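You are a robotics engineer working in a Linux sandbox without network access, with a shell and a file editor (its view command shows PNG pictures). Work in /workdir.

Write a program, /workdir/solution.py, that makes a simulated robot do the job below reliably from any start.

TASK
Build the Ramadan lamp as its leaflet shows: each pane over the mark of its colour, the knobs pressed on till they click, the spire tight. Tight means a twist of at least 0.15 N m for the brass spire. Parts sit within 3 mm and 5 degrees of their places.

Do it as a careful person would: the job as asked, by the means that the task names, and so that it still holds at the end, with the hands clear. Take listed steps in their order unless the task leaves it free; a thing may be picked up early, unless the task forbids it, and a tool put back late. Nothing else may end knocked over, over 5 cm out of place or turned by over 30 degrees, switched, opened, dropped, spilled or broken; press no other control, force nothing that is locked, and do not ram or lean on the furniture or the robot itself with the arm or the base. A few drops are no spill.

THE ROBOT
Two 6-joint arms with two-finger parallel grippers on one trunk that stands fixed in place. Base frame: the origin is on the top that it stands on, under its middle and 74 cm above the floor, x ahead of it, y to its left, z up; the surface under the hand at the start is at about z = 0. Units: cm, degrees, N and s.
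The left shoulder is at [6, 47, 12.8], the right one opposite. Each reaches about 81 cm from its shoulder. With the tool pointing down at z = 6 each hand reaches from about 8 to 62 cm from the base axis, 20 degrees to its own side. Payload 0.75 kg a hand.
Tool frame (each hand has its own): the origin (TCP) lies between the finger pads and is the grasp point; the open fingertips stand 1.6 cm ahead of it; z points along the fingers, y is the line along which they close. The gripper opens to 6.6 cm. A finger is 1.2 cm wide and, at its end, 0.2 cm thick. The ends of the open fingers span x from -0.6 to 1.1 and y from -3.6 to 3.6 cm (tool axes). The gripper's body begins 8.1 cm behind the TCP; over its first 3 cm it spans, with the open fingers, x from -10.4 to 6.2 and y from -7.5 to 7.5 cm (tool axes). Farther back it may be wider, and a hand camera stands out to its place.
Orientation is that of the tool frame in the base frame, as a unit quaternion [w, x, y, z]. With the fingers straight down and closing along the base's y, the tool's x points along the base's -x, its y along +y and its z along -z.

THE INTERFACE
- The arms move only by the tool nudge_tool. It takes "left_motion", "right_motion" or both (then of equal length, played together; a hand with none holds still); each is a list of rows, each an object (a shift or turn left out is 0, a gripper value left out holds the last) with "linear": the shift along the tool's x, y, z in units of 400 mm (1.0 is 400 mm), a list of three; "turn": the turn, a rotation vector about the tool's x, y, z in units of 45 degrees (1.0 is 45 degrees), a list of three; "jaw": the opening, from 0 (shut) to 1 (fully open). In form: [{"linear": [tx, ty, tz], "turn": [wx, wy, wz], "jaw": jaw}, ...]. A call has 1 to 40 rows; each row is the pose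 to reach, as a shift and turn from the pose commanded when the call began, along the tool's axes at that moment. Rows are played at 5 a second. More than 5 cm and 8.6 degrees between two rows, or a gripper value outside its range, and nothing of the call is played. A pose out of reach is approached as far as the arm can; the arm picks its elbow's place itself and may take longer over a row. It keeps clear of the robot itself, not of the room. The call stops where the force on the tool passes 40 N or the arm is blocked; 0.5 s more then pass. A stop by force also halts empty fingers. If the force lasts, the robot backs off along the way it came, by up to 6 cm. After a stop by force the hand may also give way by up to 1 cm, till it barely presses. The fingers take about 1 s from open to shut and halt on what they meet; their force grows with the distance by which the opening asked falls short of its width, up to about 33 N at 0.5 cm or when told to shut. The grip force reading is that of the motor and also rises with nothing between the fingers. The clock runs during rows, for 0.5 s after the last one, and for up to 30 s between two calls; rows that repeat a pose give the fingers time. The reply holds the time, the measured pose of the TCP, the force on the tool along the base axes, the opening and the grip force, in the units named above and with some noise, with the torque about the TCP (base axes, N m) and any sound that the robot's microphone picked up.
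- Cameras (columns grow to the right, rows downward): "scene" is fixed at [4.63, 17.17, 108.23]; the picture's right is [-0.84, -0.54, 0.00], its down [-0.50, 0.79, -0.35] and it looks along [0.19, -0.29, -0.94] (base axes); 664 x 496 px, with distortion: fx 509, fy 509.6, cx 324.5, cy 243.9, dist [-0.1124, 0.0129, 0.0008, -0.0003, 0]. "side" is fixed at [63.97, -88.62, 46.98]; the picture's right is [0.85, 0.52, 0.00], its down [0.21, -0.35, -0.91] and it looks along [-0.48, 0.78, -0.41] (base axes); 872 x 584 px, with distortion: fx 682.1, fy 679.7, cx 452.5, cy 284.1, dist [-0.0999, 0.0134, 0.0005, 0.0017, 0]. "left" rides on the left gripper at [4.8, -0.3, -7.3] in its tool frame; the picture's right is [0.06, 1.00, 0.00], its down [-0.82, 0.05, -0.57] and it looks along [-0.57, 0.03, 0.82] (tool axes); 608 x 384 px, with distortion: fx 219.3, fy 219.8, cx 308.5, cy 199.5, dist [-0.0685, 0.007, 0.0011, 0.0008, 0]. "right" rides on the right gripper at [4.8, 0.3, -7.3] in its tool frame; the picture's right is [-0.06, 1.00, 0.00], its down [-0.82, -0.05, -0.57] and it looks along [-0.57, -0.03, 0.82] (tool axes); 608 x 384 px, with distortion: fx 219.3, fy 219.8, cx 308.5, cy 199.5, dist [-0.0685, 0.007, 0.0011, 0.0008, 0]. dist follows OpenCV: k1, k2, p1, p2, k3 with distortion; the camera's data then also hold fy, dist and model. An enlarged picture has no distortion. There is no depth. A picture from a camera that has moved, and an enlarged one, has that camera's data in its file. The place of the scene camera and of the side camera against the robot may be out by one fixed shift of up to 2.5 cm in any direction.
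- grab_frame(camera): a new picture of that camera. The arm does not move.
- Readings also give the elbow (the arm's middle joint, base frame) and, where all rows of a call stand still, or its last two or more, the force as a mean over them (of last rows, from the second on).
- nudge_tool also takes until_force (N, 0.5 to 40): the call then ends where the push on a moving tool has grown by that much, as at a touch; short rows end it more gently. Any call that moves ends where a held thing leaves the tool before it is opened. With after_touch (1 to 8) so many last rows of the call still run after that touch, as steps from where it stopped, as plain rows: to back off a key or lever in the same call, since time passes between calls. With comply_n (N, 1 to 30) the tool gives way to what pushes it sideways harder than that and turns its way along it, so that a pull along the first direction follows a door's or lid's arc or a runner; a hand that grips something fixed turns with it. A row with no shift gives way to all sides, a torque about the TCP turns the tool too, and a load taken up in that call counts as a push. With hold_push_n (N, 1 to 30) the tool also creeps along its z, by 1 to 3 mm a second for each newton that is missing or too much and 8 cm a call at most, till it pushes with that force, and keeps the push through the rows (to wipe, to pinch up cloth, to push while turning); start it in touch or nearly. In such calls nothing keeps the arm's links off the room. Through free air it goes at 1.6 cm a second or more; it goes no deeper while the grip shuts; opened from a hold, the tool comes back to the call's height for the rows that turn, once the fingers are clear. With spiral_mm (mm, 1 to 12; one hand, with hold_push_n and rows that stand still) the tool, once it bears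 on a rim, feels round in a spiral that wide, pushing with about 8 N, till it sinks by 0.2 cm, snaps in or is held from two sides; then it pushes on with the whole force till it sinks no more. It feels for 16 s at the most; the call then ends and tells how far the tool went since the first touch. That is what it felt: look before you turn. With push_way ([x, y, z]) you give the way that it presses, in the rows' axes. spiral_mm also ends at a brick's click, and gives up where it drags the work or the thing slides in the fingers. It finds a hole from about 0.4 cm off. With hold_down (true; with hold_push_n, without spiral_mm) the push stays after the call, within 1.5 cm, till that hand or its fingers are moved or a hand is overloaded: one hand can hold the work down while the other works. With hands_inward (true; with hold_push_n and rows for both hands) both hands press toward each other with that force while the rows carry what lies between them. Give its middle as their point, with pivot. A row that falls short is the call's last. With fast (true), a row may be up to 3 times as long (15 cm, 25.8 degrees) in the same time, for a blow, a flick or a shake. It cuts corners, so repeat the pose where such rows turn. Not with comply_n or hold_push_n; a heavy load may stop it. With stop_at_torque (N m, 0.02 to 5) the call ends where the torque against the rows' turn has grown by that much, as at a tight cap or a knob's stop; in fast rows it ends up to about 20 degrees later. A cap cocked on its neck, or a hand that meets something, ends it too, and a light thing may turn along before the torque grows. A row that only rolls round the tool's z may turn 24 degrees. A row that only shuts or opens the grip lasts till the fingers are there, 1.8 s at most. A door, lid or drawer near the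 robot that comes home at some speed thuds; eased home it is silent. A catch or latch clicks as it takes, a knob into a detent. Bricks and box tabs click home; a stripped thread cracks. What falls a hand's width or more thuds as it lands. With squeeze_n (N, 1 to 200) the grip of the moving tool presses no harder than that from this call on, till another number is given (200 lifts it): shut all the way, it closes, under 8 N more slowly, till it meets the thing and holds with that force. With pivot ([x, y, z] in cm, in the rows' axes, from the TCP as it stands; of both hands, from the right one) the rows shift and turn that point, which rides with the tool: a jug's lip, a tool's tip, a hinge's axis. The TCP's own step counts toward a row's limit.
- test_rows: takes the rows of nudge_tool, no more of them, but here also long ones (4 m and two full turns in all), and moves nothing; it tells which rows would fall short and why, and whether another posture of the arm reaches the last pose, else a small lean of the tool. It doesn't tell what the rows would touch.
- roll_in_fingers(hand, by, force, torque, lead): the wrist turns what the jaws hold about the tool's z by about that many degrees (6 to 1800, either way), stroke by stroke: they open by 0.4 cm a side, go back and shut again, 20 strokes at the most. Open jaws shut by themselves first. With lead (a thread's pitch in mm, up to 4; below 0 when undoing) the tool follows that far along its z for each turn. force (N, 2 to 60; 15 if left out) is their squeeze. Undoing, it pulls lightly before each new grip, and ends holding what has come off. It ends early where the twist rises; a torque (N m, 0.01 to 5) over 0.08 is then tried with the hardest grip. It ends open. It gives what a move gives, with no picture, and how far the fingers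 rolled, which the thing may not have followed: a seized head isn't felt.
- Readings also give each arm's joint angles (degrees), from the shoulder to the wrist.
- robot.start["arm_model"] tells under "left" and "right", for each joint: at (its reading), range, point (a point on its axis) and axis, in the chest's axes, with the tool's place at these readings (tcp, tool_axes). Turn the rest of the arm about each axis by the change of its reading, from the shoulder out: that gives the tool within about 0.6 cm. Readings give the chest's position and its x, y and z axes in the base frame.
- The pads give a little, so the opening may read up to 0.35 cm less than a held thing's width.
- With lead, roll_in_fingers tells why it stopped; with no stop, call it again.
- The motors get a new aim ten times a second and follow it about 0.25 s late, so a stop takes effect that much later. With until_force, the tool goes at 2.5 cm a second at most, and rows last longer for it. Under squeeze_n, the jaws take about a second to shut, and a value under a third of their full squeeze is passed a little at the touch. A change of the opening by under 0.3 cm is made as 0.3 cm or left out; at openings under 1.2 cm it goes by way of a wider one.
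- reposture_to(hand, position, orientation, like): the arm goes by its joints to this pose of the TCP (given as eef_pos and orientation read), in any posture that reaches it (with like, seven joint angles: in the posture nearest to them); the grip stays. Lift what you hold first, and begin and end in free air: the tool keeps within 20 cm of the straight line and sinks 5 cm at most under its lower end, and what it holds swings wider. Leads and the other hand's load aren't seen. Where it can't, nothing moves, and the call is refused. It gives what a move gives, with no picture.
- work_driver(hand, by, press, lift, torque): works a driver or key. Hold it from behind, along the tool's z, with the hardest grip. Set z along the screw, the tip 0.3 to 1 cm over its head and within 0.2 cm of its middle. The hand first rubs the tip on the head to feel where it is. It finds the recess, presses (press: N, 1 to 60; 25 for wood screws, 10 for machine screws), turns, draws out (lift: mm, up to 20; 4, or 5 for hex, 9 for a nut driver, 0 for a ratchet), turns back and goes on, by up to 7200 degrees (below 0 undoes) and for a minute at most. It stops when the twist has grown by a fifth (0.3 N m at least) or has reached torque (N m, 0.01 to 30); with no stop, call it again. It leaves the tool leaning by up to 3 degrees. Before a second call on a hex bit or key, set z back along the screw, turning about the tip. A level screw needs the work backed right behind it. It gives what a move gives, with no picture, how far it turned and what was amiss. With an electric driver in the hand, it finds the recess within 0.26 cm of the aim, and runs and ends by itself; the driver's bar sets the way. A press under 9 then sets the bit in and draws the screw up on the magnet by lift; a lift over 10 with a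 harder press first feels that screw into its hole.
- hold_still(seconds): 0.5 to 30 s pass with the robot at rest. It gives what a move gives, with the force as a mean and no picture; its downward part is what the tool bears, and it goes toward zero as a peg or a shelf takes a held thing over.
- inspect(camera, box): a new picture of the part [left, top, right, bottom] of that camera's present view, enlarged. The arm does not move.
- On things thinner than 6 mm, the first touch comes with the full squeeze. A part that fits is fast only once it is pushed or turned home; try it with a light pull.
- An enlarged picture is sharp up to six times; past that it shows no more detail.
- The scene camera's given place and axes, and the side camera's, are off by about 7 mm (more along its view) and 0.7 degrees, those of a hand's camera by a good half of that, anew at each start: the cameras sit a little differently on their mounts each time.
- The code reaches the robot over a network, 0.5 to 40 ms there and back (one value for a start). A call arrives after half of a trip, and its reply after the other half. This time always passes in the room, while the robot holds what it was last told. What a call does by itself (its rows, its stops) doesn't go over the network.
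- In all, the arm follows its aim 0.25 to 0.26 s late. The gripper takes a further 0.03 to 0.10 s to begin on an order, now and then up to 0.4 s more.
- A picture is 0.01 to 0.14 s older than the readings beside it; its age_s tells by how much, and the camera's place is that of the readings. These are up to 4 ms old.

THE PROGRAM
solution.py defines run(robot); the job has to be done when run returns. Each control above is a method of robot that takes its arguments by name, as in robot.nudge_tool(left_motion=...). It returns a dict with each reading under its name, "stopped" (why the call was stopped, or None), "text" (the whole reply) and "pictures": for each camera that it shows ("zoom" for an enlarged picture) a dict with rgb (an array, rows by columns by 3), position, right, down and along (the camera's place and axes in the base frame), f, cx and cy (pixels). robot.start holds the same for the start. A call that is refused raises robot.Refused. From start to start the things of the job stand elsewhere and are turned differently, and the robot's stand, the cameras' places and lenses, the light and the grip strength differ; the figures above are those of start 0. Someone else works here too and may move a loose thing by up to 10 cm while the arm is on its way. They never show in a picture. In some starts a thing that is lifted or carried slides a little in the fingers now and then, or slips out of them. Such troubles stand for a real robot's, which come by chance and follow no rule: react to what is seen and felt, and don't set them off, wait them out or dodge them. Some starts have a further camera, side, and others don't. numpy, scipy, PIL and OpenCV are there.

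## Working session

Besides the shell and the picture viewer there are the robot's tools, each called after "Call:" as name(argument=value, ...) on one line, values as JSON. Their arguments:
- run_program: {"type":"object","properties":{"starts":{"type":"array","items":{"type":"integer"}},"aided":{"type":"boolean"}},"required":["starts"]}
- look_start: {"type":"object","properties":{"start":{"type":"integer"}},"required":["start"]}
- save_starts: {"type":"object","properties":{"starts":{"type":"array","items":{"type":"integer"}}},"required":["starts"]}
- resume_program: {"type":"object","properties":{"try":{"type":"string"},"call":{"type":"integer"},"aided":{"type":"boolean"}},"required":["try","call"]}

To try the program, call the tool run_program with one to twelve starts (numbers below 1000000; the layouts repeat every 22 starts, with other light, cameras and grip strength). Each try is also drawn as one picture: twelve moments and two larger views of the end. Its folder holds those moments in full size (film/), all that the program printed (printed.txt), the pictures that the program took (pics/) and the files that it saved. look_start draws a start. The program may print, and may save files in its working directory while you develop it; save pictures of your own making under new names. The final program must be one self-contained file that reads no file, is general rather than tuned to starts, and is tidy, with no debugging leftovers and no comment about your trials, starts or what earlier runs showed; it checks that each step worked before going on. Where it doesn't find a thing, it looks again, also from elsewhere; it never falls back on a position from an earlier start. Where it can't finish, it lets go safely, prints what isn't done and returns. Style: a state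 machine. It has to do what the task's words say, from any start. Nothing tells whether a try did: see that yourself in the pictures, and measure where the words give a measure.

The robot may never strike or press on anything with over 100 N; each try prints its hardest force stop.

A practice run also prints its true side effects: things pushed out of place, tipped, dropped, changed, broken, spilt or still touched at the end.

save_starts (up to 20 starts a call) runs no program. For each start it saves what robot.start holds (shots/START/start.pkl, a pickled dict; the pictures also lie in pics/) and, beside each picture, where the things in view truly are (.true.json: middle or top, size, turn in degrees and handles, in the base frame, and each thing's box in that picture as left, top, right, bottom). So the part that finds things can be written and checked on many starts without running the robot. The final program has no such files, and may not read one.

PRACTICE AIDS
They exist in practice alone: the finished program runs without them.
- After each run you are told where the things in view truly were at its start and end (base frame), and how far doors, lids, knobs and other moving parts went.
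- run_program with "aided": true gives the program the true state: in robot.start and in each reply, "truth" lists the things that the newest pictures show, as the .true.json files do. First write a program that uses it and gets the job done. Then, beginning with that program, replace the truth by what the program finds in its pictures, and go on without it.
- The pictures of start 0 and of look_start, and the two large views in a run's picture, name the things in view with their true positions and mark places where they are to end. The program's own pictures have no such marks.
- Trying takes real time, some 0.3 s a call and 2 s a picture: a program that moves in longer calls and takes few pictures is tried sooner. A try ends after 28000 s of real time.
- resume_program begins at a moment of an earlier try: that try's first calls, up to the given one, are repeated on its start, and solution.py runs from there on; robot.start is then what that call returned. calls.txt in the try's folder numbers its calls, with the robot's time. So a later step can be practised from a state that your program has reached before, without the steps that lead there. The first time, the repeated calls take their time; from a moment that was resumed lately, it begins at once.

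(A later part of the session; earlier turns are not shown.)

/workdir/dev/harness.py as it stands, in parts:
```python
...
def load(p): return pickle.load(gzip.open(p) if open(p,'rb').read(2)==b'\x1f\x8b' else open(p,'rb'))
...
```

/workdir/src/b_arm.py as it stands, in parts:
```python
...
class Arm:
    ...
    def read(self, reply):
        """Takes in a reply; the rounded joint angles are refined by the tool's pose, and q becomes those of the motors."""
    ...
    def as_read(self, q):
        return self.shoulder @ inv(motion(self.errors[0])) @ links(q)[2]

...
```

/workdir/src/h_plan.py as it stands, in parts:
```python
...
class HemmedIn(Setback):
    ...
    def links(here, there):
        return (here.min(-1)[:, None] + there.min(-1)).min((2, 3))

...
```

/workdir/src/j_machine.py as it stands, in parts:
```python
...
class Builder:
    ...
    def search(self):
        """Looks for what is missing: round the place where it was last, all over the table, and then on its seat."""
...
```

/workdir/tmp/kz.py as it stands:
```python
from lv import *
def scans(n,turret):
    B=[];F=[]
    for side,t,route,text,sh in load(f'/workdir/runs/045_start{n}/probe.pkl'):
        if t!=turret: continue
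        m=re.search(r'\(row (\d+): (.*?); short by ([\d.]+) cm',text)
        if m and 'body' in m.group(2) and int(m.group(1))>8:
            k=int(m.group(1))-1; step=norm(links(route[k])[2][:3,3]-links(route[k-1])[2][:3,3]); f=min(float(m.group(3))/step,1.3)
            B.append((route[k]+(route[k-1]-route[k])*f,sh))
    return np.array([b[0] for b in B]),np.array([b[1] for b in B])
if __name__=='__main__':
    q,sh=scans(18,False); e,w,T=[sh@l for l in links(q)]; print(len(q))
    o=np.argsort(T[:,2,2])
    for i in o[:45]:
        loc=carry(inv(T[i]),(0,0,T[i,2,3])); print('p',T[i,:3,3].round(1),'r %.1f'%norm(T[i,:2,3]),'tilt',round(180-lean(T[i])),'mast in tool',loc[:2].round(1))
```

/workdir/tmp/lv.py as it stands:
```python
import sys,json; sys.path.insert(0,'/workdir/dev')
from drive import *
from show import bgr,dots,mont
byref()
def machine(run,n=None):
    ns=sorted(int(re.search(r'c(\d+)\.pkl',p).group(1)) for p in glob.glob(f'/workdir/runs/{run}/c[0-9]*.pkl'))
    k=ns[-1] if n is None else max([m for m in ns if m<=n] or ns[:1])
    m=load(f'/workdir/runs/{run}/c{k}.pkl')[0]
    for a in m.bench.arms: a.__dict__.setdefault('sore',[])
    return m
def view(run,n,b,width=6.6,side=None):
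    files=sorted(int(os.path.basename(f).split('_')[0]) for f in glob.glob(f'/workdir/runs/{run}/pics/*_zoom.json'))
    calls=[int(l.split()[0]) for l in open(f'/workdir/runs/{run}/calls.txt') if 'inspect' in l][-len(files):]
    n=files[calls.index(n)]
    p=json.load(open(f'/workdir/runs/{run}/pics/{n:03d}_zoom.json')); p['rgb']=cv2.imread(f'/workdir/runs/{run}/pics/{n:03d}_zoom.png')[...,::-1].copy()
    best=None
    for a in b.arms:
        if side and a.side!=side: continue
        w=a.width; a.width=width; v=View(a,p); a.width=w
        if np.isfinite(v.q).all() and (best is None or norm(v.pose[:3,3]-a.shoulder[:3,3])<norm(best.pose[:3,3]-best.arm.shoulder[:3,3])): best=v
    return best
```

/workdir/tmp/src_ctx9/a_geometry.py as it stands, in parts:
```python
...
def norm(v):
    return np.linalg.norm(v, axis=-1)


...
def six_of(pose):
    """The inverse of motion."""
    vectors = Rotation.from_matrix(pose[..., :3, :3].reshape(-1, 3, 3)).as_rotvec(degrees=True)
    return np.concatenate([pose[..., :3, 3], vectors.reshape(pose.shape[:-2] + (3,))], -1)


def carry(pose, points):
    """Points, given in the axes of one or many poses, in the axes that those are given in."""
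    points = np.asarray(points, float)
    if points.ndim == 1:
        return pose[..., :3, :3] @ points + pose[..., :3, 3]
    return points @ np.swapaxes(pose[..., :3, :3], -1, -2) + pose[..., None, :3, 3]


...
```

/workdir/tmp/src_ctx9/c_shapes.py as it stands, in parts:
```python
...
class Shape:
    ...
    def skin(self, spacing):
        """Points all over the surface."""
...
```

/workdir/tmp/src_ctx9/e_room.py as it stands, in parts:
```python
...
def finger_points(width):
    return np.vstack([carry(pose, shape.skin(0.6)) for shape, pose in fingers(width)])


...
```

```bash
cd /workdir/tmp && cat > kz5.py <<'E'
from kz import *
from scipy.optimize import least_squares as LS
q,sh=scans(18,False)
e,w,T=[sh@l for l in links(q)]
Hp,Hf=PALM.skin(0.8),finger_points(2.6); H=np.vstack([Hp,Hf]); fin=np.arange(len(H))>=len(Hp)
P=carry(T,H)
def seg(P,a,u,L):
    t=np.clip((P-a)@u,0,L); return norm(P-a-t[...,None]*u)
def dist(x,P):
    ax,az,phi,R1,bx,by,h,m,mf=x
    u=np.array([-np.sin(np.radians(phi)),0,np.cos(np.radians(phi))])
    d1=seg(P,np.array([ax,0,az]),u,60)-R1
    d2=norm(np.maximum(np.stack([P[...,0]-bx,abs(P[...,1])-by,P[...,2]-h],-1),0))-m
    return d1-mf*fin,d2-mf*fin
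def res(x):
    d1,d2=dist(x,P); return np.minimum(d1,d2).min(1)
for x0 in ([1,6,20,2,2,3,4,2,0],[1,6,20,2,0,0,3,5,0],[1,6,20,2,3,4,5,.5,1]):
    s=LS(res,x0,loss='soft_l1',f_scale=.3); print(s.x.round(2),s.cost); r=res(s.x); print(np.percentile(r,[0,2,10,25,50,75,90,98,100]).round(2))
d1,d2=dist(s.x,P); d=np.minimum(d1,d2); k=d.argmin(1)
for i in np.argsort(r):
    if fin[k[i]]: print(round(r[i],2),'hand',H[k[i]].round(1),'at',P[i,k[i]].round(1),'tcp',T[i,:3,3].round(1),'pole' if d1[i,k[i]]<d2[i,k[i]] else 'foot')
E
python kz5.py; python - <<'E'
import json,glob
for f in glob.glob('/workdir/runs/044_start18/log.txt'):
    print([l for l in open(f) if 'T corner knob' in l][:12])
E
```

```text
[ 11.89 -23.58  18.22   0.05   5.38   9.04  40.33   0.    -0.  ] 2.6230018157491483e-12
[-0. -0. -0. -0. -0. -0. -0.  0.  0.]
[ 11.75 -24.81  19.07   1.8    5.36   5.53   7.82  -0.08   0.11] 6.420580730708807
[-1.36 -0.64 -0.38 -0.03 -0.03  0.08  0.27  0.78  1.03]
[-4.04 22.06 19.12  1.49  8.79  9.59 12.84 -0.03  0.04] 1.9542818451582307
[-0.96 -0.31 -0.   -0.   -0.   -0.    0.03  0.5   0.91]
-0.06 hand [ 3.  -4.2 -5. ] at [-4.6 -1.  27. ] tcp [ 0.4 -2.1 22. ] pole
-0.0 hand [-1.9  2.1 -7.4] at [-3.8  7.6 10.9] tcp [-3.6 11.6  4. ] foot
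-0.0 hand [-2.7 -4.2 -5. ] at [-4.7  7.2 12.8] tcp [-6.9 13.8 14. ] foot
-0.0 hand [-2.1  4.  -4.1] at [8.4 5.  2.3] tcp [ 7.3 -1.   2. ] foot
-0.0 hand [-1.9  2.1 -7.4] at [ 6.1  5.9 11.2] tcp [-1.1  5.4  8. ] foot
-0.0 hand [ 1.3  1.7 -0.2] at [-11.7   8.2  12.8] tcp [-13.1   9.4  14. ] foot
-0.0 hand [-2.3 -4.1 -5.6] at [-1.5  6.7 12.8] tcp [ 3.3  1.3 14. ] foot
-0.0 hand [-1.9  2.1 -7.4] at [8.1 4.3 9.7] tcp [9.5 3.2 2. ] foot
-0.0 hand [-2.2  1.8 -3.3] at [7.1 9.3 0.5] tcp [4.6 6.1 2. ] foot
-0.0 hand [-0.2  1.3  1.6] at [ 1.7  1.7 12.4] tcp [ 2.1  0.5 14. ] foot
-0.0 hand [ 2.1  1.9 -4.3] at [3.7 9.5 7.2] tcp [4.9 5.6 4. ] foot
-0.0 hand [-2.6  2.8 -4.7] at [ 5.4  2.5 12.7] tcp [2.5 5.  8. ] foot
-0.0 hand [-1.9  2.1 -7.4] at [8.4 2.5 9.4] tcp [ 8.5 -0.4  2. ] foot
-0.0 hand [-1.2  1.9 -4.5] at [-1.4  8.3 12.8] tcp [-2.5  9.1  8. ] foot
-0.0 hand [-2.7  2.  -5. ] at [-10.8   9.3  12.6] tcp [-16.1  11.7  14. ] foot
-0.0 hand [-1.9 -4.  -7.4] at [1.7 8.7 5.8] tcp [ 7.2 15.1  4. ] foot
-0.0 hand [-1.9  2.1 -7.4] at [6.2 5.2 9.9] tcp [6.6 4.5 2. ] foot
-0.0 hand [-0.2  1.3  1.6] at [ 3.1  3.  12.4] tcp [ 2.5  1.8 14. ] foot
-0.0 hand [-1.9  2.1 -7.4] at [0.2 9.  7. ] tcp [ 3.1 14.4  2. ] foot
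-0.0 hand [ 2.1 -2.7 -6.9] at [ 8.4 -5.9 12.8] tcp [ 2.8 -0.8 14. ] foot
-0.0 hand [-1.9  2.1 -7.4] at [7.1 8.1 9.4] tcp [6.  5.4 2. ] foot
-0.0 hand [-0.4  1.3  1.1] at [ 3.8  4.9 12.8] tcp [ 2.5  4.7 14. ] foot
-0.0 hand [-1.5  4.1 -5.9] at [ 1.5  2.9 12.8] tcp [1.9 8.6 8. ] foot
-0.0 hand [-0.9  2.1 -7. ] at [-0.6  9.  12.7] tcp [3.7 5.4 8. ] foot
-0.0 hand [-0.3  2.1 -6.9] at [8.4 8.  8.1] tcp [6.6 4.6 2. ] foot
-0.0 hand [-2.1  2.  -6.3] at [ 5.6 -9.4 12.6] tcp [ 2.6 -5.2  8. ] foot
-0.0 hand [-0.5  1.4  0.3] at [ 8.7 -0.1  1. ] tcp [7.6 0.3 2. ] foot
-0.0 hand [ 2.7  2.  -5.1] at [8.3 7.7 7.9] tcp [6.4 3.4 4. ] foot
-0.0 hand [-1.9  2.1 -7.4] at [ 7.2 -6.5  7.3] tcp [12.8 -8.   2. ] foot
-0.0 hand [-2.6  2.8 -4.7] at [ 0.  -6.3 12.7] tcp [-1.4 -9.8  8. ] foot
-0.0 hand [ 0.2  2.  -5. ] at [ 8.5  0.1 12.4] tcp [5.5 0.4 8. ] foot
-0.0 hand [-1.9  2.1 -7.4] at [ 7.3 -4.4  8.1] tcp [ 2.3 -5.6  2. ] foot
-0.0 hand [-2.6  2.8 -4.7] at [ 8.2 -0.4 12.7] tcp [ 5.2 -2.9  8. ] foot
-0.0 hand [-0.9  2.1 -7. ] at [ 8.4 -6.5  8.3] tcp [ 4.8 -5.9  2. ] foot
-0.0 hand [-1.9  2.1 -7.4] at [ 8.  -6.8  9.4] tcp [ 5.4 -5.8  2. ] foot
-0.0 hand [-2.3  3.5 -6.1] at [ 1.3  6.1 12.8] tcp [ 1.  11.8  8. ] foot
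-0.0 hand [-1.9  2.1 -7.4] at [ 6.7 -3.  11.5] tcp [ 7.4 -5.3  4. ] foot
-0.0 hand [-0.4 -2.2  0.2] at [ 2.2 -4.9 12.8] tcp [ 1.7 -3.2 14. ] foot
-0.0 hand [ 3.  2. -5.] at [ 3.1 -8.2 12.7] tcp [ 1.3 -2.5 14. ] foot
-0.0 hand [-0.3  4.1 -6.5] at [ 8.6 -9.   8.7] tcp [ 6.8 -3.2  4. ] foot
-0.0 hand [-0.4  1.3  1.1] at [-0.5 -3.1 12.8] tcp [ 0.2 -4.2 14. ] foot
-0.0 hand [-1.9  2.1 -7.4] at [ 6.7 -0.4 10.5] tcp [ 9.7 -3.8  4. ] foot
-0.0 hand [-1.9  2.1 -7.4] at [-6.6 -8.9  1.3] tcp [ 1.2 -8.   2. ] foot
-0.0 hand [ 2.1 -4.1 -5.6] at [ 8.4 -4.7 12.8] tcp [ 1.7 -2.1 14. ] foot
-0.0 hand [-2.1  1.9 -4.4] at [ 8.3 -2.1 12.4] tcp [ 5.7 -0.8  8. ] foot
-0.0 hand [-1.9  3.3 -7.4] at [ 8.8 -4.9 11.8] tcp [ 6.6 -2.8  4. ] foot
-0.0 hand [-1.9  2.1 -7.4] at [ 8.5 -7.3  8.6] tcp [ 4.2 -6.6  2. ] foot
-0.0 hand [-1.9  3.3 -7.4] at [-12.6  -9.5   7.6] tcp [-16.9 -13.9   2. ] foot
-0.0 hand [-0.2  1.3  1.6] at [-4.2 -5.6 12.8] tcp [-2.6 -6.1 14. ] foot
-0.0 hand [0.5 1.3 1.1] at [-2.3 -6.6 12.8] tcp [-1.3 -7.5 14. ] foot
-0.0 hand [-1.9  2.1 -7.4] at [ 5.1 -5.7 11.3] tcp [-2.1 -6.4  8. ] foot
-0.0 hand [ 0.3  2.1 -7.4] at [8.7 0.4 8.6] tcp [ 6.7 -3.   2. ] foot
-0.0 hand [-1.1  1.6 -1.6] at [ 8.4 -4.4  1.2] tcp [ 7.1 -2.4  2. ] foot
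-0.0 hand [ 1.  -2.9 -1.3] at [ 1.9 -3.1 12.8] tcp [ 2.9 -0.2 14. ] foot
-0.0 hand [-1.9  2.1 -7.4] at [ 5.4 -5.4 11.7] tcp [ 5.5 -3.4  4. ] foot
-0.0 hand [-0.2  1.3  1.6] at [ 6.4 -5.9 12.5] tcp [ 7.1 -4.8 14. ] foot
-0.0 hand [-2.7 -4.2 -5. ] at [-2.5 -4.9 12.7] tcp [ 0.5 -9.2  8. ] foot
-0.0 hand [-2.6  2.8 -4.7] at [ 4.9 -3.9 12.7] tcp [ 3.  -7.2  8. ] foot
-0.0 hand [-2.3  2.  -5.6] at [-10.6  -9.5   3.8] tcp [-6.1 -5.3  2. ] foot
-0.0 hand [-0.2 -1.5  1.6] at [-4.1 -8.1 12.5] tcp [-4.  -9.6 14. ] foot
-0.0 hand [-2.7  2.  -5. ] at [-3.7 -9.3  9.4] tcp [-1.3 -7.9  4. ] foot
-0.0 hand [-2.7  2.  -5. ] at [-5.6 -9.4 10.7] tcp [-1.6 -5.9  8. ] foot
-0.0 hand [-1.   2.7 -1. ] at [ 8.7 -8.9 12.7] tcp [11.5 -8.8 14. ] foot
-0.0 hand [ 2.1  2.6 -6.9] at [ 8.6 -6.2  6.1] tcp [7.1 0.1 2. ] foot
-0.0 hand [-1.9  2.1 -7.4] at [ 8.3 -3.4  9.4] tcp [ 8.5 -6.2  2. ] foot
-0.0 hand [1.  1.4 1. ] at [-0.8 -6.5 12.7] tcp [-0.5 -7.9 14. ] foot
-0.0 hand [-2.6 -3.6 -4.8] at [ 3.8 -8.8 12.8] tcp [  1.5 -12.6   8. ] foot
-0.0 hand [ 2.2  1.8 -3.3] at [ 8.7 -2.1  6.1] tcp [ 7.3 -1.5  2. ] foot
-0.0 hand [-0.2  1.3  1.6] at [ 6.2  0.7 12.8] tcp [ 5.4 -0.7 14. ] foot
-0.0 hand [-0.2  1.3  1.6] at [ 1.8 -0.7 12.7] tcp [ 1.9 -2.2 14. ] foot
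-0.0 hand [ 2.1  4.1 -6.9] at [ 8.8 -6.9  5.9] tcp [7.4 1.  4. ] foot
-0.0 hand [-1.9  2.1 -7.4] at [-4.4 -3.2  9.7] tcp [-5.9 -4.   2. ] foot
-0.0 hand [-2.6  2.8 -4.7] at [ 5.1 -3.2 12.7] tcp [ 4.5 -7.   8. ] foot
-0.0 hand [-0.2  1.3  1.6] at [-4.6 -8.8 12.5] tcp [-3.7 -7.9 14. ] foot
-0.0 hand [-0.9  1.5 -0.9] at [-4.3 -9.5  3.5] tcp [-3.6 -8.5  2. ] foot
-0.0 hand [-0.9  2.1 -7. ] at [ 8.3 -4.2  9. ] tcp [ 6.5 -5.5  2. ] foot
-0.0 hand [-1.1  1.6 -1.6] at [ 8.3 -4.1  3.1] tcp [ 6.1 -3.2  4. ] foot
-0.0 hand [-1.9  3.3 -7.4] at [ 8.7 -3.1  9.4] tcp [11.5 -0.5  2. ] foot
-0.0 hand [-1.9  2.1 -7.4] at [-13.3  -8.2   6. ] tcp [-10.4 -14.4   2. ] foot
-0.0 hand [ 2.5  4.1 -6.1] at [ 2.7 -0.3 12.8] tcp [ 5.4 -5.8  8. ] foot
-0.0 hand [-1.9  2.1 -7.4] at [-2.4 -7.8 10.9] tcp [ -3.5 -11.5   4. ] foot
-0.0 hand [-1.9  2.1 -7.4] at [-8.4 -7.8  9.5] tcp [-10.9  -7.8   2. ] foot
-0.0 hand [-1.9 -4.  -7.4] at [ 0.6 -5.9  8.2] tcp [ 5.7 -9.1  2. ] foot
-0.0 hand [-1.5  2.1 -7.4] at [ 8.7  2.4 11.4] tcp [7.1 0.3 4. ] foot
-0.0 hand [ 2.7  2.  -5.1] at [ 6.6 -5.6 12.5] tcp [ 3.4 -2.9  8. ] foot
-0.0 hand [-1.9  2.1 -7.4] at [-7.8 -8.   9.3] tcp [-5.6 -5.7  2. ] foot
-0.0 hand [ 1.9  2.1 -7.4] at [8.4 0.2 8.5] tcp [ 5.5 -3.2  2. ] foot
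-0.0 hand [-1.9  2.1 -7.4] at [-11.1  -5.9   9.4] tcp [-11.9  -8.6   2. ] foot
-0.0 hand [-2.1  1.9 -4.4] at [ 3.3 -5.3 12.8] tcp [ 1.1 -5.7  8. ] foot
-0.0 hand [-0.2  1.3  1.6] at [ 1.6 -5.6 12.4] tcp [ 2.5 -6.7 14. ] foot
-0.0 hand [ 0.4 -2.1  0.2] at [ 2.6 -4.5 12.8] tcp [ 1.3 -3.2 14. ] foot
-0.0 hand [-1.9  2.1 -7.4] at [ 5.8 -6.6  9.4] tcp [ 4.8 -9.2  2. ] foot
-0.0 hand [-1.  -2.7 -1. ] at [ 5.  -2.5 12.7] tcp [ 2.6 -1.2 14. ] foot
-0.0 hand [-2.4 -3.4 -5.9] at [-4.  -6.6 12.6] tcp [ -2.  -11.7   8. ] foot
-0.0 hand [ 0.4  1.6 -1.5] at [ 8.7 -3.6  3.4] tcp [ 7.1 -3.5  2. ] foot
-0.0 hand [-1.9 -4.  -7.4] at [ 7.5 -6.7  4.8] tcp [  5.2 -14.6   2. ] foot
-0.0 hand [-1.9  2.1 -7.4] at [ 2.4 -5.2 11.4] tcp [ 3.3 -7.8  4. ] foot
-0.0 hand [-1.9  2.1 -7.4] at [ 6.9 -6.2  9.4] tcp [ 5.6 -8.8  2. ] foot
-0.0 hand [-1.9  2.1 -7.4] at [ 8.3 -2.8  8.4] tcp [ 6.  -6.8  2. ] foot
-0.0 hand [-1.9  2.1 -7.4] at [ 4.1 -9.3  7.9] tcp [  2.7 -14.4   2. ] foot
-0.0 hand [-0.2  1.3  1.6] at [ 0.3 -2.9 12.8] tcp [ 1.4 -4.2 14. ] foot
-0.0 hand [-0.2  1.3  1.6] at [ 2.9 -3.8 12.4] tcp [ 2.1 -4.9 14. ] foot
-0.0 hand [-2.6  2.8 -4.7] at [ 5.2 -7.2 12.7] tcp [ 7.9 -4.5  8. ] foot
-0.0 hand [-1.9  2.1 -7.4] at [ 8.3 -4.4  9.2] tcp [ 9.  -7.7  2. ] foot
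-0.0 hand [ 2.7  2.  -5.1] at [ 5.9 -6.3 12.4] tcp [ 2.7 -3.4  8. ] foot
-0.0 hand [-1.9  2.1 -7.4] at [-12.5  -9.    4.4] tcp [-5.7 -5.6  2. ] foot
-0.0 hand [-2.7  2.  -5. ] at [-2.7 -9.4  7. ] tcp [ 0.6 -9.1  2. ] foot
-0.0 hand [-0.9  2.1 -7. ] at [ 8.6 -9.   7.6] tcp [ 3.1 -4.2  8. ] foot
-0.0 hand [-2.7  2.  -5. ] at [ 3.7 -6.6 12.2] tcp [ 7.1 -9.2  8. ] foot
-0.0 hand [-1.9  2.1 -7.4] at [ 8.  -8.1  8.4] tcp [ 1.4 -8.7  4. ] foot
-0.0 hand [ 1.9  2.1 -7.4] at [8.7 1.3 9.4] tcp [ 8.3 -1.5  2. ] foot
-0.0 hand [-1.9  2.1 -7.4] at [ 7.8 -1.  10.5] tcp [ 6.9 -5.5  4. ] foot
-0.0 hand [-1.9  2.1 -7.4] at [ 1.8 -9.3  9.2] tcp [ 5.2 -9.1  2. ] foot
-0.0 hand [-0.2  1.3  1.6] at [ 0.9 -4.2 12.5] tcp [ 0.6 -5.5 14. ] foot
-0.0 hand [ 0.9  2.1 -7.4] at [ 8.6 -7.8 12. ] tcp [ 2.8 -4.7  8. ] foot
-0.0 hand [-0.2  1.3  1.6] at [ 3.4  0.5 12.5] tcp [ 3.5 -0.8 14. ] foot
-0.0 hand [-1.9  2.1 -7.4] at [ 8.5 -2.1  5.4] tcp [ 2.9 -6.7  2. ] foot
-0.0 hand [-1.9  2.1 -7.4] at [-7.3 -8.6  8.6] tcp [-3.  -7.9  2. ] foot
-0.0 hand [-1.9  2.1 -7.4] at [8.4 2.3 9.4] tcp [ 7.6 -0.4  2. ] foot
-0.0 hand [-1.9  2.1 -7.4] at [-1.5 -9.5  8.4] tcp [ -5.6 -11.6   2. ] foot
-0.0 hand [-1.9  2.1 -7.4] at [ 7.7 -0.9  9.9] tcp [ 8.2 -1.6  2. ] foot
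-0.0 hand [ 1.3  2.3 -0.2] at [ 6.1 -3.5 12.8] tcp [ 8.3 -4.5 14. ] foot
-0.0 hand [-0.4 -2.2  0.2] at [-2.3 -6.2 12.8] tcp [-3.  -4.5 14. ] foot
-0.0 hand [-1.9 -4.  -7.4] at [ 6.7 -9.4  9.4] tcp [  3.5 -12.5   2. ] foot
-0.0 hand [-1.9  2.1 -7.4] at [ 8.2 -6.1 11.4] tcp [ 5.3 -5.7  4. ] foot
-0.0 hand [-2.5  3.5 -5.7] at [ 8.7 -3.7  7.7] tcp [11.9 -0.8  2. ] foot
-0.0 hand [-0.9  2.1 -7. ] at [ 8.1 -5.7  6.3] tcp [ 2.6 -7.8  2. ] foot
-0.0 hand [-2.6  2.8 -4.7] at [-6.5 -5.6 12.7] tcp [-10.1  -6.9   8. ] foot
-0.0 hand [-1.9  2.1 -7.4] at [-9.1 -9.4  5.9] tcp [-14.5 -14.9   4. ] foot
-0.0 hand [-2.6  2.8 -4.7] at [ 8.3  0.1 12.7] tcp [9.5 3.7 8. ] foot
-0.0 hand [-0.5  2.2  0.2] at [ 4.5  1.1 12.8] tcp [ 2.6  1.  14. ] foot
-0.0 hand [1.  1.4 1. ] at [ 1.1 -1.  12.7] tcp [ 2.6 -0.8 14. ] foot
-0.0 hand [-2.1  1.9 -4.4] at [-9.  -9.3  1.6] tcp [-6.2 -4.9  2. ] foot
-0.0 hand [-1.9  2.1 -7.4] at [-12.8  -9.4   5.5] tcp [-16.3 -16.4   4. ] foot
-0.0 hand [-0.3  2.1 -6.9] at [ 8.6 -0.2 10.1] tcp [ 9. -4.  4.] foot
-0.0 hand [-0.4  1.3  1.1] at [ 1.5 -2.2 12.6] tcp [ 0.5 -2.6 14. ] foot
-0.0 hand [-1.9  2.1 -7.4] at [ 8.8 -2.7  7.2] tcp [ 3.8 -6.   2. ] foot
-0.0 hand [-1.9  2.1 -7.4] at [-1.9  9.6  9.7] tcp [-2.8  7.8  2. ] foot
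-0.0 hand [ 2.7  2.  -5.1] at [ 0.3  8.8 12.4] tcp [2.5 5.1 8. ] foot
-0.0 hand [-0.2  1.3  1.6] at [ 2.4  5.8 12.5] tcp [ 2.2  7.1 14. ] foot
-0.0 hand [-2.   2.8 -7.2] at [-1.9  9.2  3.2] tcp [ 1.7 16.3  2. ] foot
-0.0 hand [-2.1  2.1 -6.8] at [8.7 2.7 2.6] tcp [1.9 5.6 2. ] foot
-0.0 hand [-0.2 -1.5  1.6] at [-7.   7.8 12.4] tcp [-7.8  9.1 14. ] foot
-0.0 hand [-1.9  2.1 -7.4] at [-10.3  -7.2  11.8] tcp [-11.   -8.1   4. ] foot
-0.0 hand [-1.9  2.1 -7.4] at [ 2.9 -8.5  8. ] tcp [-2.2 -8.1  2. ] foot
-0.0 hand [-0.9  2.1 -7. ] at [ 8.3 -4.7  9. ] tcp [ 6.4 -5.8  2. ] foot
-0.0 hand [-1.9  2.1 -7.4] at [ 1.1 -9.1  8.4] tcp [ -1.1 -13.2   2. ] foot
-0.0 hand [-0.3  2.1 -6.9] at [ 8.7 -6.7  8.3] tcp [ 6.1 -4.4  2. ] foot
-0.0 hand [ 1.6  1.6 -1.3] at [8.5 0.3 4.4] tcp [7.4 0.3 2. ] foot
-0.0 hand [-0.3  2.1 -6.9] at [ 8.3 -1.5  9.1] tcp [ 7.1 -1.3  2. ] foot
-0.0 hand [-1.9  2.1 -7.4] at [-5.2 -6.3  8.8] tcp [-9.2 -5.7  2. ] foot
-0.0 hand [-1.9 -4.  -7.4] at [ 5.9 -7.1  9.4] tcp [  4.4 -11.4   2. ] foot
-0.0 hand [-1.9  2.1 -7.4] at [ 8.   1.8 10.4] tcp [10.6 -2.1  4. ] foot
-0.0 hand [-1.9 -4.  -7.4] at [-7.2 -7.1  7.2] tcp [-10.8 -14.3   4. ] foot
-0.0 hand [ 2.7  2.  -5.1] at [-4.2 -7.5 12.2] tcp [-0.  -5.9  8. ] foot
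-0.0 hand [-1.1  1.6 -1.6] at [ 8.4 -5.6  2.4] tcp [ 6.4 -4.1  2. ] foot
-0.0 hand [-0.3  2.1 -6.9] at [ 8.5 -3.3  7.6] tcp [ 3.2 -6.6  4. ] foot
-0.0 hand [-0.3 -1.7  1.1] at [-4.4 -6.4 12.8] tcp [-3.6 -4.9 14. ] foot
-0.0 hand [-0.2  1.3  1.6] at [ 0.4 -4.6 12.5] tcp [-0.3 -5.7 14. ] foot
-0.0 hand [-2.6  2.8 -4.7] at [ 4.2 -6.  12.7] tcp [ 0.4 -6.6  8. ] foot
-0.0 hand [-1.9  2.1 -7.4] at [ 7.1 -5.5 10. ] tcp [  7.6 -10.7   4. ] foot
-0.0 hand [-0.9  2.1 -7. ] at [8.3 8.9 8.7] tcp [7.9 6.  2. ] foot
-0.0 hand [-0.3  2.1 -6.9] at [ 8.3  4.1 10.7] tcp [5.8 4.6 4. ] foot
-0.0 hand [0.9 1.4 0.5] at [ 3.3  8.2 12.8] tcp [ 4.6  8.1 14. ] foot
-0.0 hand [-1.9  2.1 -7.4] at [-4.9  6.6  8.8] tcp [-0.9  6.9  2. ] foot
-0.0 hand [-1.9  2.1 -7.4] at [-6.3  7.3  9. ] tcp [-3.4 12.7  4. ] foot
-0.0 hand [ 2.2  3.8 -3.3] at [ 8.3 -4.9  6.4] tcp [ 7.3 -1.9  2. ] foot
-0.0 hand [-1.9  2.1 -7.4] at [ 6.4 -3.5  9.7] tcp [ 6.1 -5.5  2. ] foot
-0.0 hand [-1.9  2.1 -7.4] at [ 3.6 -5.1  9.4] tcp [ 4.4 -7.8  2. ] foot
-0.0 hand [-0.3  2.1 -6.9] at [ 8.7 -5.3  6.1] tcp [ 4.8 -9.7  2. ] foot
-0.0 hand [-1.9  2.1 -7.4] at [ 7.2 -4.5 11.4] tcp [ 4.8 -6.1  4. ] foot
-0.0 hand [-1.9 -4.  -7.4] at [ 7.  -9.3  9.7] tcp [ 13.  -11.7   4. ] foot
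-0.0 hand [-1.9  2.1 -7.4] at [ 7.9 -8.8  7.2] tcp [ 2.2 -6.8  2. ] foot
-0.0 hand [-1.9  2.1 -7.4] at [-5.6  9.3  4.7] tcp [-13.    8.6   2. ] foot
-0.0 hand [-0.4 -2.   0.4] at [-0.5 -4.6 12.8] tcp [ 0.4 -3.2 14. ] foot
-0.0 hand [-1.9  2.1 -7.4] at [ 7.1 -2.2  9.9] tcp [14.7 -2.8  8. ] foot
-0.0 hand [-1.9  2.1 -7.4] at [-6.2 -9.2  3.4] tcp [-13.3 -12.6   2. ] foot
-0.0 hand [-1.5  2.1 -7.4] at [8.6 8.7 9.4] tcp [7.1 6.8 2. ] foot
-0.0 hand [0.8 1.3 1.6] at [-1.3  2.8 12.7] tcp [-2.2  4.2 14. ] foot
-0.0 hand [-1.9  2.1 -7.4] at [-5.2  7.9  9.7] tcp [-4.   6.7  2. ] foot
-0.0 hand [-1.9  2.1 -7.4] at [6.6 8.3 9.4] tcp [ 6.3 11.1  2. ] foot
-0.0 hand [-1.9  2.1 -7.4] at [3.6 9.5 8.7] tcp [-3.7  6.6  8. ] foot
-0.0 hand [-0.2  1.3  1.6] at [ 0.5  7.7 12.4] tcp [-0.7  7.3 14. ] foot
-0.0 hand [-2.3  2.  -5.6] at [-2.1  9.6  9.9] tcp [-0.2  8.1  4. ] foot
-0.0 hand [-1.9 -4.  -7.4] at [-1.8  8.2  6.1] tcp [-8.  13.9  8. ] foot
-0.0 hand [-1.9  2.1 -7.4] at [4.4 7.4 9.4] tcp [ 4.7 10.2  2. ] foot
-0.0 hand [-2.3  2.  -5.6] at [-7.3  5.2 12.4] tcp [-5.9  9.6  8. ] foot
-0.0 hand [-1.9  2.1 -7.4] at [ 1.9  8.6 11.2] tcp [-4.7  5.5  8. ] foot
-0.0 hand [-1.9  2.1 -7.4] at [-3.   4.6 11.4] tcp [-3.7  7.3  4. ] foot
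-0.0 hand [ 0.3  2.1 -7.4] at [4.7 9.5 5.9] tcp [ 7.5 15.5  2. ] foot
-0.0 hand [-1.9  2.1 -7.4] at [8.  3.4 8.7] tcp [ 8.3 -0.7  2. ] foot
-0.0 hand [ 0.9 -4.1 -6. ] at [-10.    6.6  12.7] tcp [-6.1 10.6  8. ] foot
-0.0 hand [-0.5  2.2  0.2] at [ 3.6  1.4 12.8] tcp [ 4.3 -0.3 14. ] foot
-0.0 hand [-1.9  2.1 -7.4] at [ 5.8 -8.5  7.1] tcp [  3.5 -14.2   2. ] foot
-0.0 hand [-1.9  2.1 -7.4] at [-11.5  -6.3   9.3] tcp [-13.7  -8.3   2. ] foot
-0.0 hand [-1.9  2.1 -7.4] at [-8.8 -7.   9.1] tcp [-5.3 -6.5  2. ] foot
-0.0 hand [ 0.4  3.4 -7.4] at [-1.1 -9.4  5.8] tcp [ -5.6 -15.1   2. ] foot
-0.0 hand [-1.9  2.1 -7.4] at [ 0.2 -9.1  8.8] tcp [ -0.6 -13.1   2. ] foot
-0.0 hand [-1.9  2.1 -7.4] at [ 7.3 -6.9  9.3] tcp [  7.7 -10.    2. ] foot
-0.0 hand [ 1.1  3.8 -7.4] at [-2.  -9.4  5.1] tcp [ -8.5 -14.6   4. ] foot
-0.0 hand [-1.9  2.1 -7.4] at [ 5.4 -7.  11.2] tcp [ 2.4 -8.3  4. ] foot
-0.0 hand [-1.9 -4.  -7.4] at [ 7.2 -8.3 11.6] tcp [ 0.2 -3.8 14. ] foot
-0.0 hand [-1.9  2.1 -7.4] at [ 7.4 -6.1  7.3] tcp [ 2.  -8.5  2. ] foot
-0.0 hand [-1.9  2.1 -7.4] at [-4.2 -3.7  9.4] tcp [-5.2 -6.3  2. ] foot
-0.0 hand [-2.7 -4.2 -5. ] at [8.8 5.1 7. ] tcp [11.8  1.2  2. ] foot
-0.0 hand [-0.2 -1.5  1.6] at [-2.2  2.8 12.8] tcp [-1.3  4.4 14. ] foot
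0.01 hand [ 3.  -3.6 -5. ] at [-4.5 -1.  27. ] tcp [ 0.2 -0.8 22. ] pole
0.05 hand [ 3.  -3.6 -5. ] at [-4.2 -1.1 26.1] tcp [ 1.2 -1.2 22. ] pole
0.11 hand [-2.7 -4.2 -5. ] at [-5.3 -1.5 27.6] tcp [-3.6 -5.4 22. ] pole
0.58 hand [0.1 1.7 1.1] at [-2.5 -1.4 22.1] tcp [-0.8 -2.6 22. ] pole
0.61 hand [-0.2 -1.5  1.6] at [-3.1 -1.9 22.1] tcp [-1.9 -3.7 22. ] pole
['   [1178] T corner knob [28.9  6.1 14.9] -39.0 0\n', '   [1226] T corner knob [ 6.6 16.9  0.6] -60.0 90\n', '   [1294] T corner knob [23.2 15.8 14.9] 124.0 0\n', '   [1414] T corner knob [22.6 -4.4  0.6] -150.0 90\n', '   [1481] T corner knob [23.4  2.8 14.9] 36.0 0\n']
```

```bash
cd /workdir/tmp && cat > kz5.py <<'E'
from kz import *
from scipy.optimize import least_squares as LS
q,sh=scans(18,False)
e,w,T=[sh@l for l in links(q)]
Hp,Hf=PALM.skin(0.8),finger_points(2.6); H=np.vstack([Hp,Hf]); fin=np.arange(len(H))>=len(Hp)
P=carry(T,H)
def seg(P,a,u,L):
    t=np.clip((P-a)@u,0,L); return norm(P-a-t[...,None]*u)
def sbox(v): return norm(np.maximum(v,0))+np.minimum(v.max(-1),0)
def dist(x,P,mode):
    ax,phi,R1,bx,by,h,m,mf,cx=x
    u=np.array([-np.sin(np.radians(phi)),0,np.cos(np.radians(phi))])
    d1=seg(P,np.array([ax,0,5]),u,60)-R1
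    if mode=='box': d2=sbox(np.stack([abs(P[...,0]-cx)-bx,abs(P[...,1])-by,P[...,2]-h],-1))-m
    if mode=='cyl': d2=sbox(np.stack([np.hypot(P[...,0]-cx,P[...,1])-bx,P[...,2]-h],-1))-m
    if mode=='ball': d2=norm(P-(cx,0,h))-bx-m
    return d1-mf*fin,d2-mf*fin
for mode in('box','cyl','ball'):
    def res(x):
        d1,d2=dist(x,P,mode); return np.minimum(d1,d2).min(1)
    s=LS(res,[1.4,20,2,3,3,3,2,.5,0],loss='soft_l1',f_scale=.3); r=res(s.x); print(mode,s.x.round(2),round(s.cost,1),np.percentile(r,[0,2,10,25,50,75,90,98,100]).round(2))
    d1,d2=dist(s.x,P,mode); d=np.minimum(d1,d2); k=d.argmin(1); foot=d2.min(1)<d1.min(1)
    for nm,m in(('fin foot',fin[k]&foot),('palm foot',~fin[k]&foot),('fin pole',fin[k]&~foot),('palm pole',~fin[k]&~foot)): print('  ',nm,m.sum(),np.percentile(r[m],[0,10,50,90,100]).round(2))
E
python kz5.py; grep -m3 -n "3\.[56] *-6\.[789]" ../runs/044_start18/log.txt | cut -c1-150; ls ../shots | tr '\n' ' '
```

```text
box [ 1.35 19.33  1.86 -0.39 -0.22  2.66  5.7   0.37 -0.33] 14.5 [-2.07 -0.93 -0.51 -0.26  0.    0.23  0.52  1.02  1.61]
   fin foot 77 [-0.84 -0.3   0.04  0.33  0.61]
   palm foot 35 [-2.07 -0.87 -0.25  0.95  1.61]
   fin pole 33 [-0.38 -0.3  -0.04  0.15  0.23]
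   palm pole 116 [-1.45 -0.59  0.01  0.77  1.09]
cyl [ 1.48 19.95  1.94  7.53 14.07  6.11 -2.08  0.28 -0.35] 14.7 [-1.52 -0.83 -0.48 -0.21 -0.01  0.23  0.71  1.19  1.49]
   fin foot 65 [-0.78 -0.25 -0.01  0.17  0.95]
   palm foot 23 [-0.83 -0.5   0.18  0.79  1.44]
   fin pole 40 [-0.35 -0.22  0.    0.89  1.49]
   palm pole 133 [-1.52 -0.63 -0.05  0.8   1.42]
ball [   1.36   19.34    1.86 -308.07  -50.78    2.79  313.4     0.35   -0.37] 14.3 [-2.14 -0.93 -0.46 -0.26  0.    0.23  0.54  1.01  1.56]
   fin foot 77 [-0.79 -0.29  0.02  0.3   0.65]
   palm foot 35 [-2.14 -0.86 -0.24  0.91  1.56]
   fin pole 33 [-0.37 -0.29 -0.03  0.16  0.24]
   palm pole 116 [-1.45 -0.59  0.01  0.77  1.08]
0 1 10 11 2 3 4 5 6 7 8 9 
```

```bash
cd /workdir/tmp && cat > kz6.py <<'E'
from kz import *
from scipy.optimize import least_squares as LS
a,_=scans(18,False); b,_=scans(19,False); print('same in both starts',abs(a-b).max().round(2))
for n in (1178,1250,1282,1290,1300,1322,1357,1362,1390,1409,1434,1467,1476,1491):
    m=machine('044_start18',n); r=m.bench.right; print(n,(r.aim-r.q-PLAY*r.way).round(1),(r.as_read(r.aim)-r.as_read(r.q))[:3,3].round(1))
q,sh=scans(18,True); e,w,T=links(q); print(len(q))
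Hp,Hf=PALM.skin(0.8),finger_points(2.6); H=np.vstack([Hp,Hf]); fin=np.arange(len(H))>=len(Hp)
P=carry(T,H)
def d(x): return np.hypot(norm(P[...,:2]),np.maximum(P[...,2]-x[1],0))-x[0]-x[2]*fin
s=LS(lambda x:d(x).min(1),[10,0,0],loss='soft_l1',f_scale=.3); r=d(s.x).min(1); k=d(s.x).argmin(1); print(s.x.round(2),np.percentile(r,[0,2,10,50,90,98,100]).round(2),fin[k].sum())
old=np.hypot(norm(P[:,~fin,:2]),np.maximum(P[:,~fin,2],0)).min(1)-11; print('old',np.percentile(old,[0,2,10,50,90,98,100]).round(2))
for i in np.argsort(r)[-8:]: print(r[i].round(1),H[k[i]].round(1),P[i,k[i]].round(1),q[i].round())
E
python kz6.py
```

```text
same in both starts 249.95
1178 [ 0.1 -1.2  0.3  0.1 -0.1  0.2] [-0.3 -0.   1.7]
1250 [ 1.   0.5 -0.7 -0.8  0.8  0.7] [-0.3 -0.   0.2]
1282 [-0.  -0.3 -0.1  0.3  0.4  0. ] [-0.   0.2  0.2]
1290 [-0.  -0.3 -0.1  0.3  0.4  0. ] [-0.   0.2  0.2]
1300 [0. 0. 0. 0. 0. 0.] [0. 0. 0.]
1322 [ 0.4 -0.5  0.3  0.1  0.3  0. ] [-0.1  0.1  0.6]
1357 [ 0.1 -0.7 -0.2 -0.8  0.2  0.2] [ 0.  -0.2 -0.1]
1362 [0. 0. 0. 0. 0. 0.] [0. 0. 0.]
1390 [ 2.9  2.2 -6.  -1.2  3.9  2.2] [0.2 0.6 2.3]
1409 [ 2.9  2.2 -6.  -1.2  3.9  2.2] [0.2 0.6 2.3]
1434 [ 0.1 -1.8 -3.  -2.6  3.2  3.6] [0.5 0.7 3.2]
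1467 [ 0.4 -1.3 -3.6 -5.5  1.   6.8] [0.2 0.4 1.8]
1476 [ 0.5 -0.9 -4.1 -4.5  1.2  6.2] [0.2 0.6 3.4]
1491 [0. 0. 0. 0. 0. 0.] [0. 0. 0.]
142
[ 11.58 -10.48   0.28] [-2.15 -1.8  -1.19 -0.01  1.2   4.59  5.5 ] 75
old [-8.24 -6.01 -4.61 -2.09  0.32  3.16  5.73]
2.8 [-2.2 -3.8 -3.3] [5.8 4.6 2.1] [ 27. -75. 155.  -4.  70. 155.]
2.8 [-10.6   2.3  -8.6] [1.2 5.8 2.6] [ 23. -40. 155.  64. 107. 103.]
3.3 [-10.6   2.3 -13.5] [4.1 2.  3.7] [-30. -54. 160.  75.  87. 118.]
3.8 [-2.  -7.5 -7.4] [-10.5   8.2  -2.8] [148.  -7. 144. -16.  52. 124.]
4.5 [ 1.3  2.3 -0.2] [-12.9  10.   -9.8] [146.   5. 135.  -9.  69. -19.]
4.8 [ 2.  -7.5 -7.4] [-10.4  10.5  -3.4] [147. -10. 146.   0.  45.  51.]
5.3 [-2.  -7.5 -7.4] [-13.5   7.2  -3.4] [141.  -9. 145.   0.  45. 127.]
5.5 [ 6.3 -0.8 -7.2] [-14.2  -7.3  -4.4] [-166.    9.  138.   34.   70.  -40.]
```

```bash
cd /workdir && grep -h -o "\[[0-9]*\] .*out of reach.*" runs/04[0-4]*/log.txt runs/039*/log.txt | sed 's/.*(row/(row/' | sed 's/row [0-9]*/row/' | cut -c1-110 | sort | uniq -c | sort -rn | head -24; grep -l "can't take that pose" runs/04*/log.txt | tr '\n' ' '; grep -h -A1 "stopped\|force on" runs/044_start21/log.txt | head -12 | cut -c1-420
```

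```text
     10 (row: the arm would meet the robot's body; short by 1.0 cm and 1.0 degrees)
      9 (row: the arm would meet the robot's body; short by 1.1 cm and 1.0 degrees)
      8 (row: the arm would meet the robot's body; short by 0.8 cm and 0.0 degrees)
      7 (row: the arm can't take that pose from this posture; short by 0.0 cm and 3.0 degrees)
      5 (row: the arm would meet the robot's body; short by 0.3 cm and 0.0 degrees)
      4 (row: the arm would meet the robot's body; short by 0.7 cm and 0.0 degrees)
      3 (row: the arm would meet the robot's body; short by 0.9 cm and 0.0 degrees)
      2 (row: the arm would meet the robot's body; short by 0.6 cm and 0.0 degrees)
      2 (row: the arm would meet the robot's body; short by 0.4 cm and 0.0 degrees)
      1 (row: the arm would meet the robot's body; short by 0.8 cm and 1.0 degrees)
      1 (row: the arm would meet the robot's body; short by 0.5 cm and 0.0 degrees)
      1 (row: the arm would meet the robot's body; short by 0.4 cm and 4.0 degrees)
      1 (row: the arm would meet the robot's body; short by 0.3 cm and 1.0 degrees)
runs/040_start5/log.txt runs/042_start17/log.txt runs/044_start18/log.txt runs/044_start20/log.txt runs/044_start21/log.txt runs/044_start39/log.txt    [1448] stopped in row 1 (right hand): the force on the tool passed its limit at 40 N (the readings are from after the stop); the commanded pose is now the measured one stopped in row 1 (right hand): the force on the tool passed its limit at 40 N (the readings are from after the stop); the commanded pose is now the measured one
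1448 1585s SETBACK the right arm was stopped: stopped in row 1 (right hand): the force on the tool passed its limit at 40 N (the readings are from after the stop); the commanded pose is now the measured one
1448 1585s state recover
--
1539 1707s SETBACK the right arm was stopped: out of reach
1539 1707s state recover
--
1558 1737s SETBACK the right arm was stopped: out of reach
1558 1737s state recover
--
2241 2493s SETBACK the left arm was stopped: out of reach
2241 2493s state recover
```

```bash
cd /workdir/tmp && cat > ev.py <<'E'
from lv import *
for d in sorted(glob.glob('/workdir/runs/04[0-4]*/log.txt')):
    run=d.split('/')[-2]; L=open(d).read().split('\n')
    for i,l in enumerate(L):
        if "can't take that pose" in l:
            n=int(re.search(r'\[(\d+)\]',l).group(1)); side=re.search('(left|right) hand',l).group(1)
            try: m=machine(run,n)
            except Exception as e: continue
            a=getattr(m.bench,side); prev=[x for x in L[:i] if re.match(r'\d+ ',x)][-1]
            print(run,n,side,a.q.round(),'w %.1f'%a.width,re.search(r'\(row \d+',l).group(0),re.search('short by.*?degrees',l).group(0),'|',prev[:50])
E
python ev.py | head -40
```

```text
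040_start5 1494 right [58. 36. 62. 49. 82. 85.] w 2.5 (row 1 short by 0.0 cm and 3.0 degrees | 1492 1540s press 0.68 [ 0.8  2.  17.1] 1.15
042_start17 1453 right [ 49.  38.  59.  45.  65. 108.] w 2.6 (row 1 short by 0.0 cm and 3.0 degrees | 1451 1534s press 0.68 [-2.1 -2.2 14.2] 1.17
044_start18 1362 right [ 67.  14.  97.  44.  38. 116.] w 2.6 (row 1 short by 0.0 cm and 3.0 degrees | 1360 1519s press 0.67 [-0.5 -0.7 14.4] 1.15
044_start20 1858 right [ 58.  37.  69.  66.  61. -93.] w 2.6 (row 1 short by 0.0 cm and 3.0 degrees | 1856 2140s press 0.68 [ 0.9  0.1 13.3] 1.18
044_start21 2241 left [-77.  18.  59.  -2. 104. -73.] w 3.9 (row 1 short by 0.0 cm and 3.0 degrees | 2240 2491s stroke True 36
044_start39 981 right [ 64.  15. 119. 151.  32.  22.] w 2.6 (row 1 short by 0.0 cm and 3.0 degrees | 979 1097s press 0.69 [ 0.2  3.8 18. ] 1.2
044_start39 1287 right [ 49.  40.  57.  47.  65. 105.] w 2.5 (row 1 short by 0.0 cm and 3.0 degrees | 1285 1442s press 0.68 [ -8.3 -16.4  21.9] 1.15
```

```bash
cd /workdir/tmp && cat > ev2.py <<'E'
from lv import *
import sys
for run in sys.argv[1:]:
    ns=sorted(int(re.search(r'c(\d+)\.pkl',p).group(1)) for p in glob.glob(f'/workdir/runs/{run}/c[0-9]*.pkl'))
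    out={'left':[],'right':[]}
    for n in ns[::3]:
        b=load(f'/workdir/runs/{run}/c{n}.pkl')[0].bench
        for a in b.arms:
            s=six_of(inv(a.as_read(a.q))@a.as_read(a.aim-PLAY*a.way)); out[a.side].append('%d:%.1f/%.1f'%(n,norm(s[:3]),norm(s[3:])))
    for k,v in out.items(): print(run,k,' '.join(v))
E
python ev2.py 044_start14 044_start39
```

```text
044_start14 left 144:0.4/0.3 194:0.4/1.1 250:0.4/1.1 303:0.2/0.6 366:0.2/0.7 467:0.2/0.6 570:0.1/0.6 816:0.2/1.0 920:0.2/0.6 1022:0.1/0.8 1122:0.7/1.0 1191:0.3/0.4 1244:0.3/1.2 1312:0.3/1.3 1385:0.7/1.6 1457:0.5/1.3 1560:0.2/0.3 1638:0.2/1.2 1733:0.3/1.5 1815:0.4/0.3 1896:0.6/1.1 1964:0.3/0.7 2011:0.4/1.0 2277:0.4/1.0
044_start14 right 144:0.3/0.6 194:0.3/0.5 250:0.4/0.9 303:0.1/0.8 366:0.1/0.4 467:0.3/0.6 570:0.2/0.6 816:0.3/0.7 920:0.3/0.5 1022:0.4/0.6 1122:0.2/0.4 1191:0.7/0.7 1244:0.7/1.2 1312:0.8/1.0 1385:0.9/1.2 1457:0.5/0.8 1560:0.3/0.9 1638:0.3/1.0 1733:1.0/1.2 1815:0.6/1.0 1896:0.4/0.5 1964:0.6/0.9 2011:0.2/1.0 2277:0.5/0.8
044_start39 left 143:0.3/0.3 194:0.8/0.9 262:0.3/0.8 362:0.3/0.6 463:0.4/1.1 566:0.3/0.9 669:0.4/0.8 772:0.5/0.8 875:1.5/1.7 941:0.3/1.0 1008:0.4/1.1 1079:1.2/1.3 1158:0.3/0.6 1281:0.4/0.7 1319:0.4/1.2 1395:0.7/1.0 1468:0.3/0.9 1682:0.9/1.3 1756:0.9/1.2 1824:1.2/1.7 1914:0.6/0.5
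044_start39 right 143:0.2/0.9 194:0.2/0.9 262:0.3/1.1 362:0.2/0.6 463:0.3/1.1 566:0.3/0.7 669:0.2/0.8 772:0.2/0.8 875:0.2/1.1 941:0.2/0.4 1008:2.4/0.7 1079:2.8/1.1 1158:2.6/0.8 1281:2.0/1.1 1319:3.2/1.2 1395:3.5/1.2 1468:3.6/1.1 1682:3.5/1.2 1756:3.6/1.1 1824:3.6/1.1 1914:3.3/0.2
```

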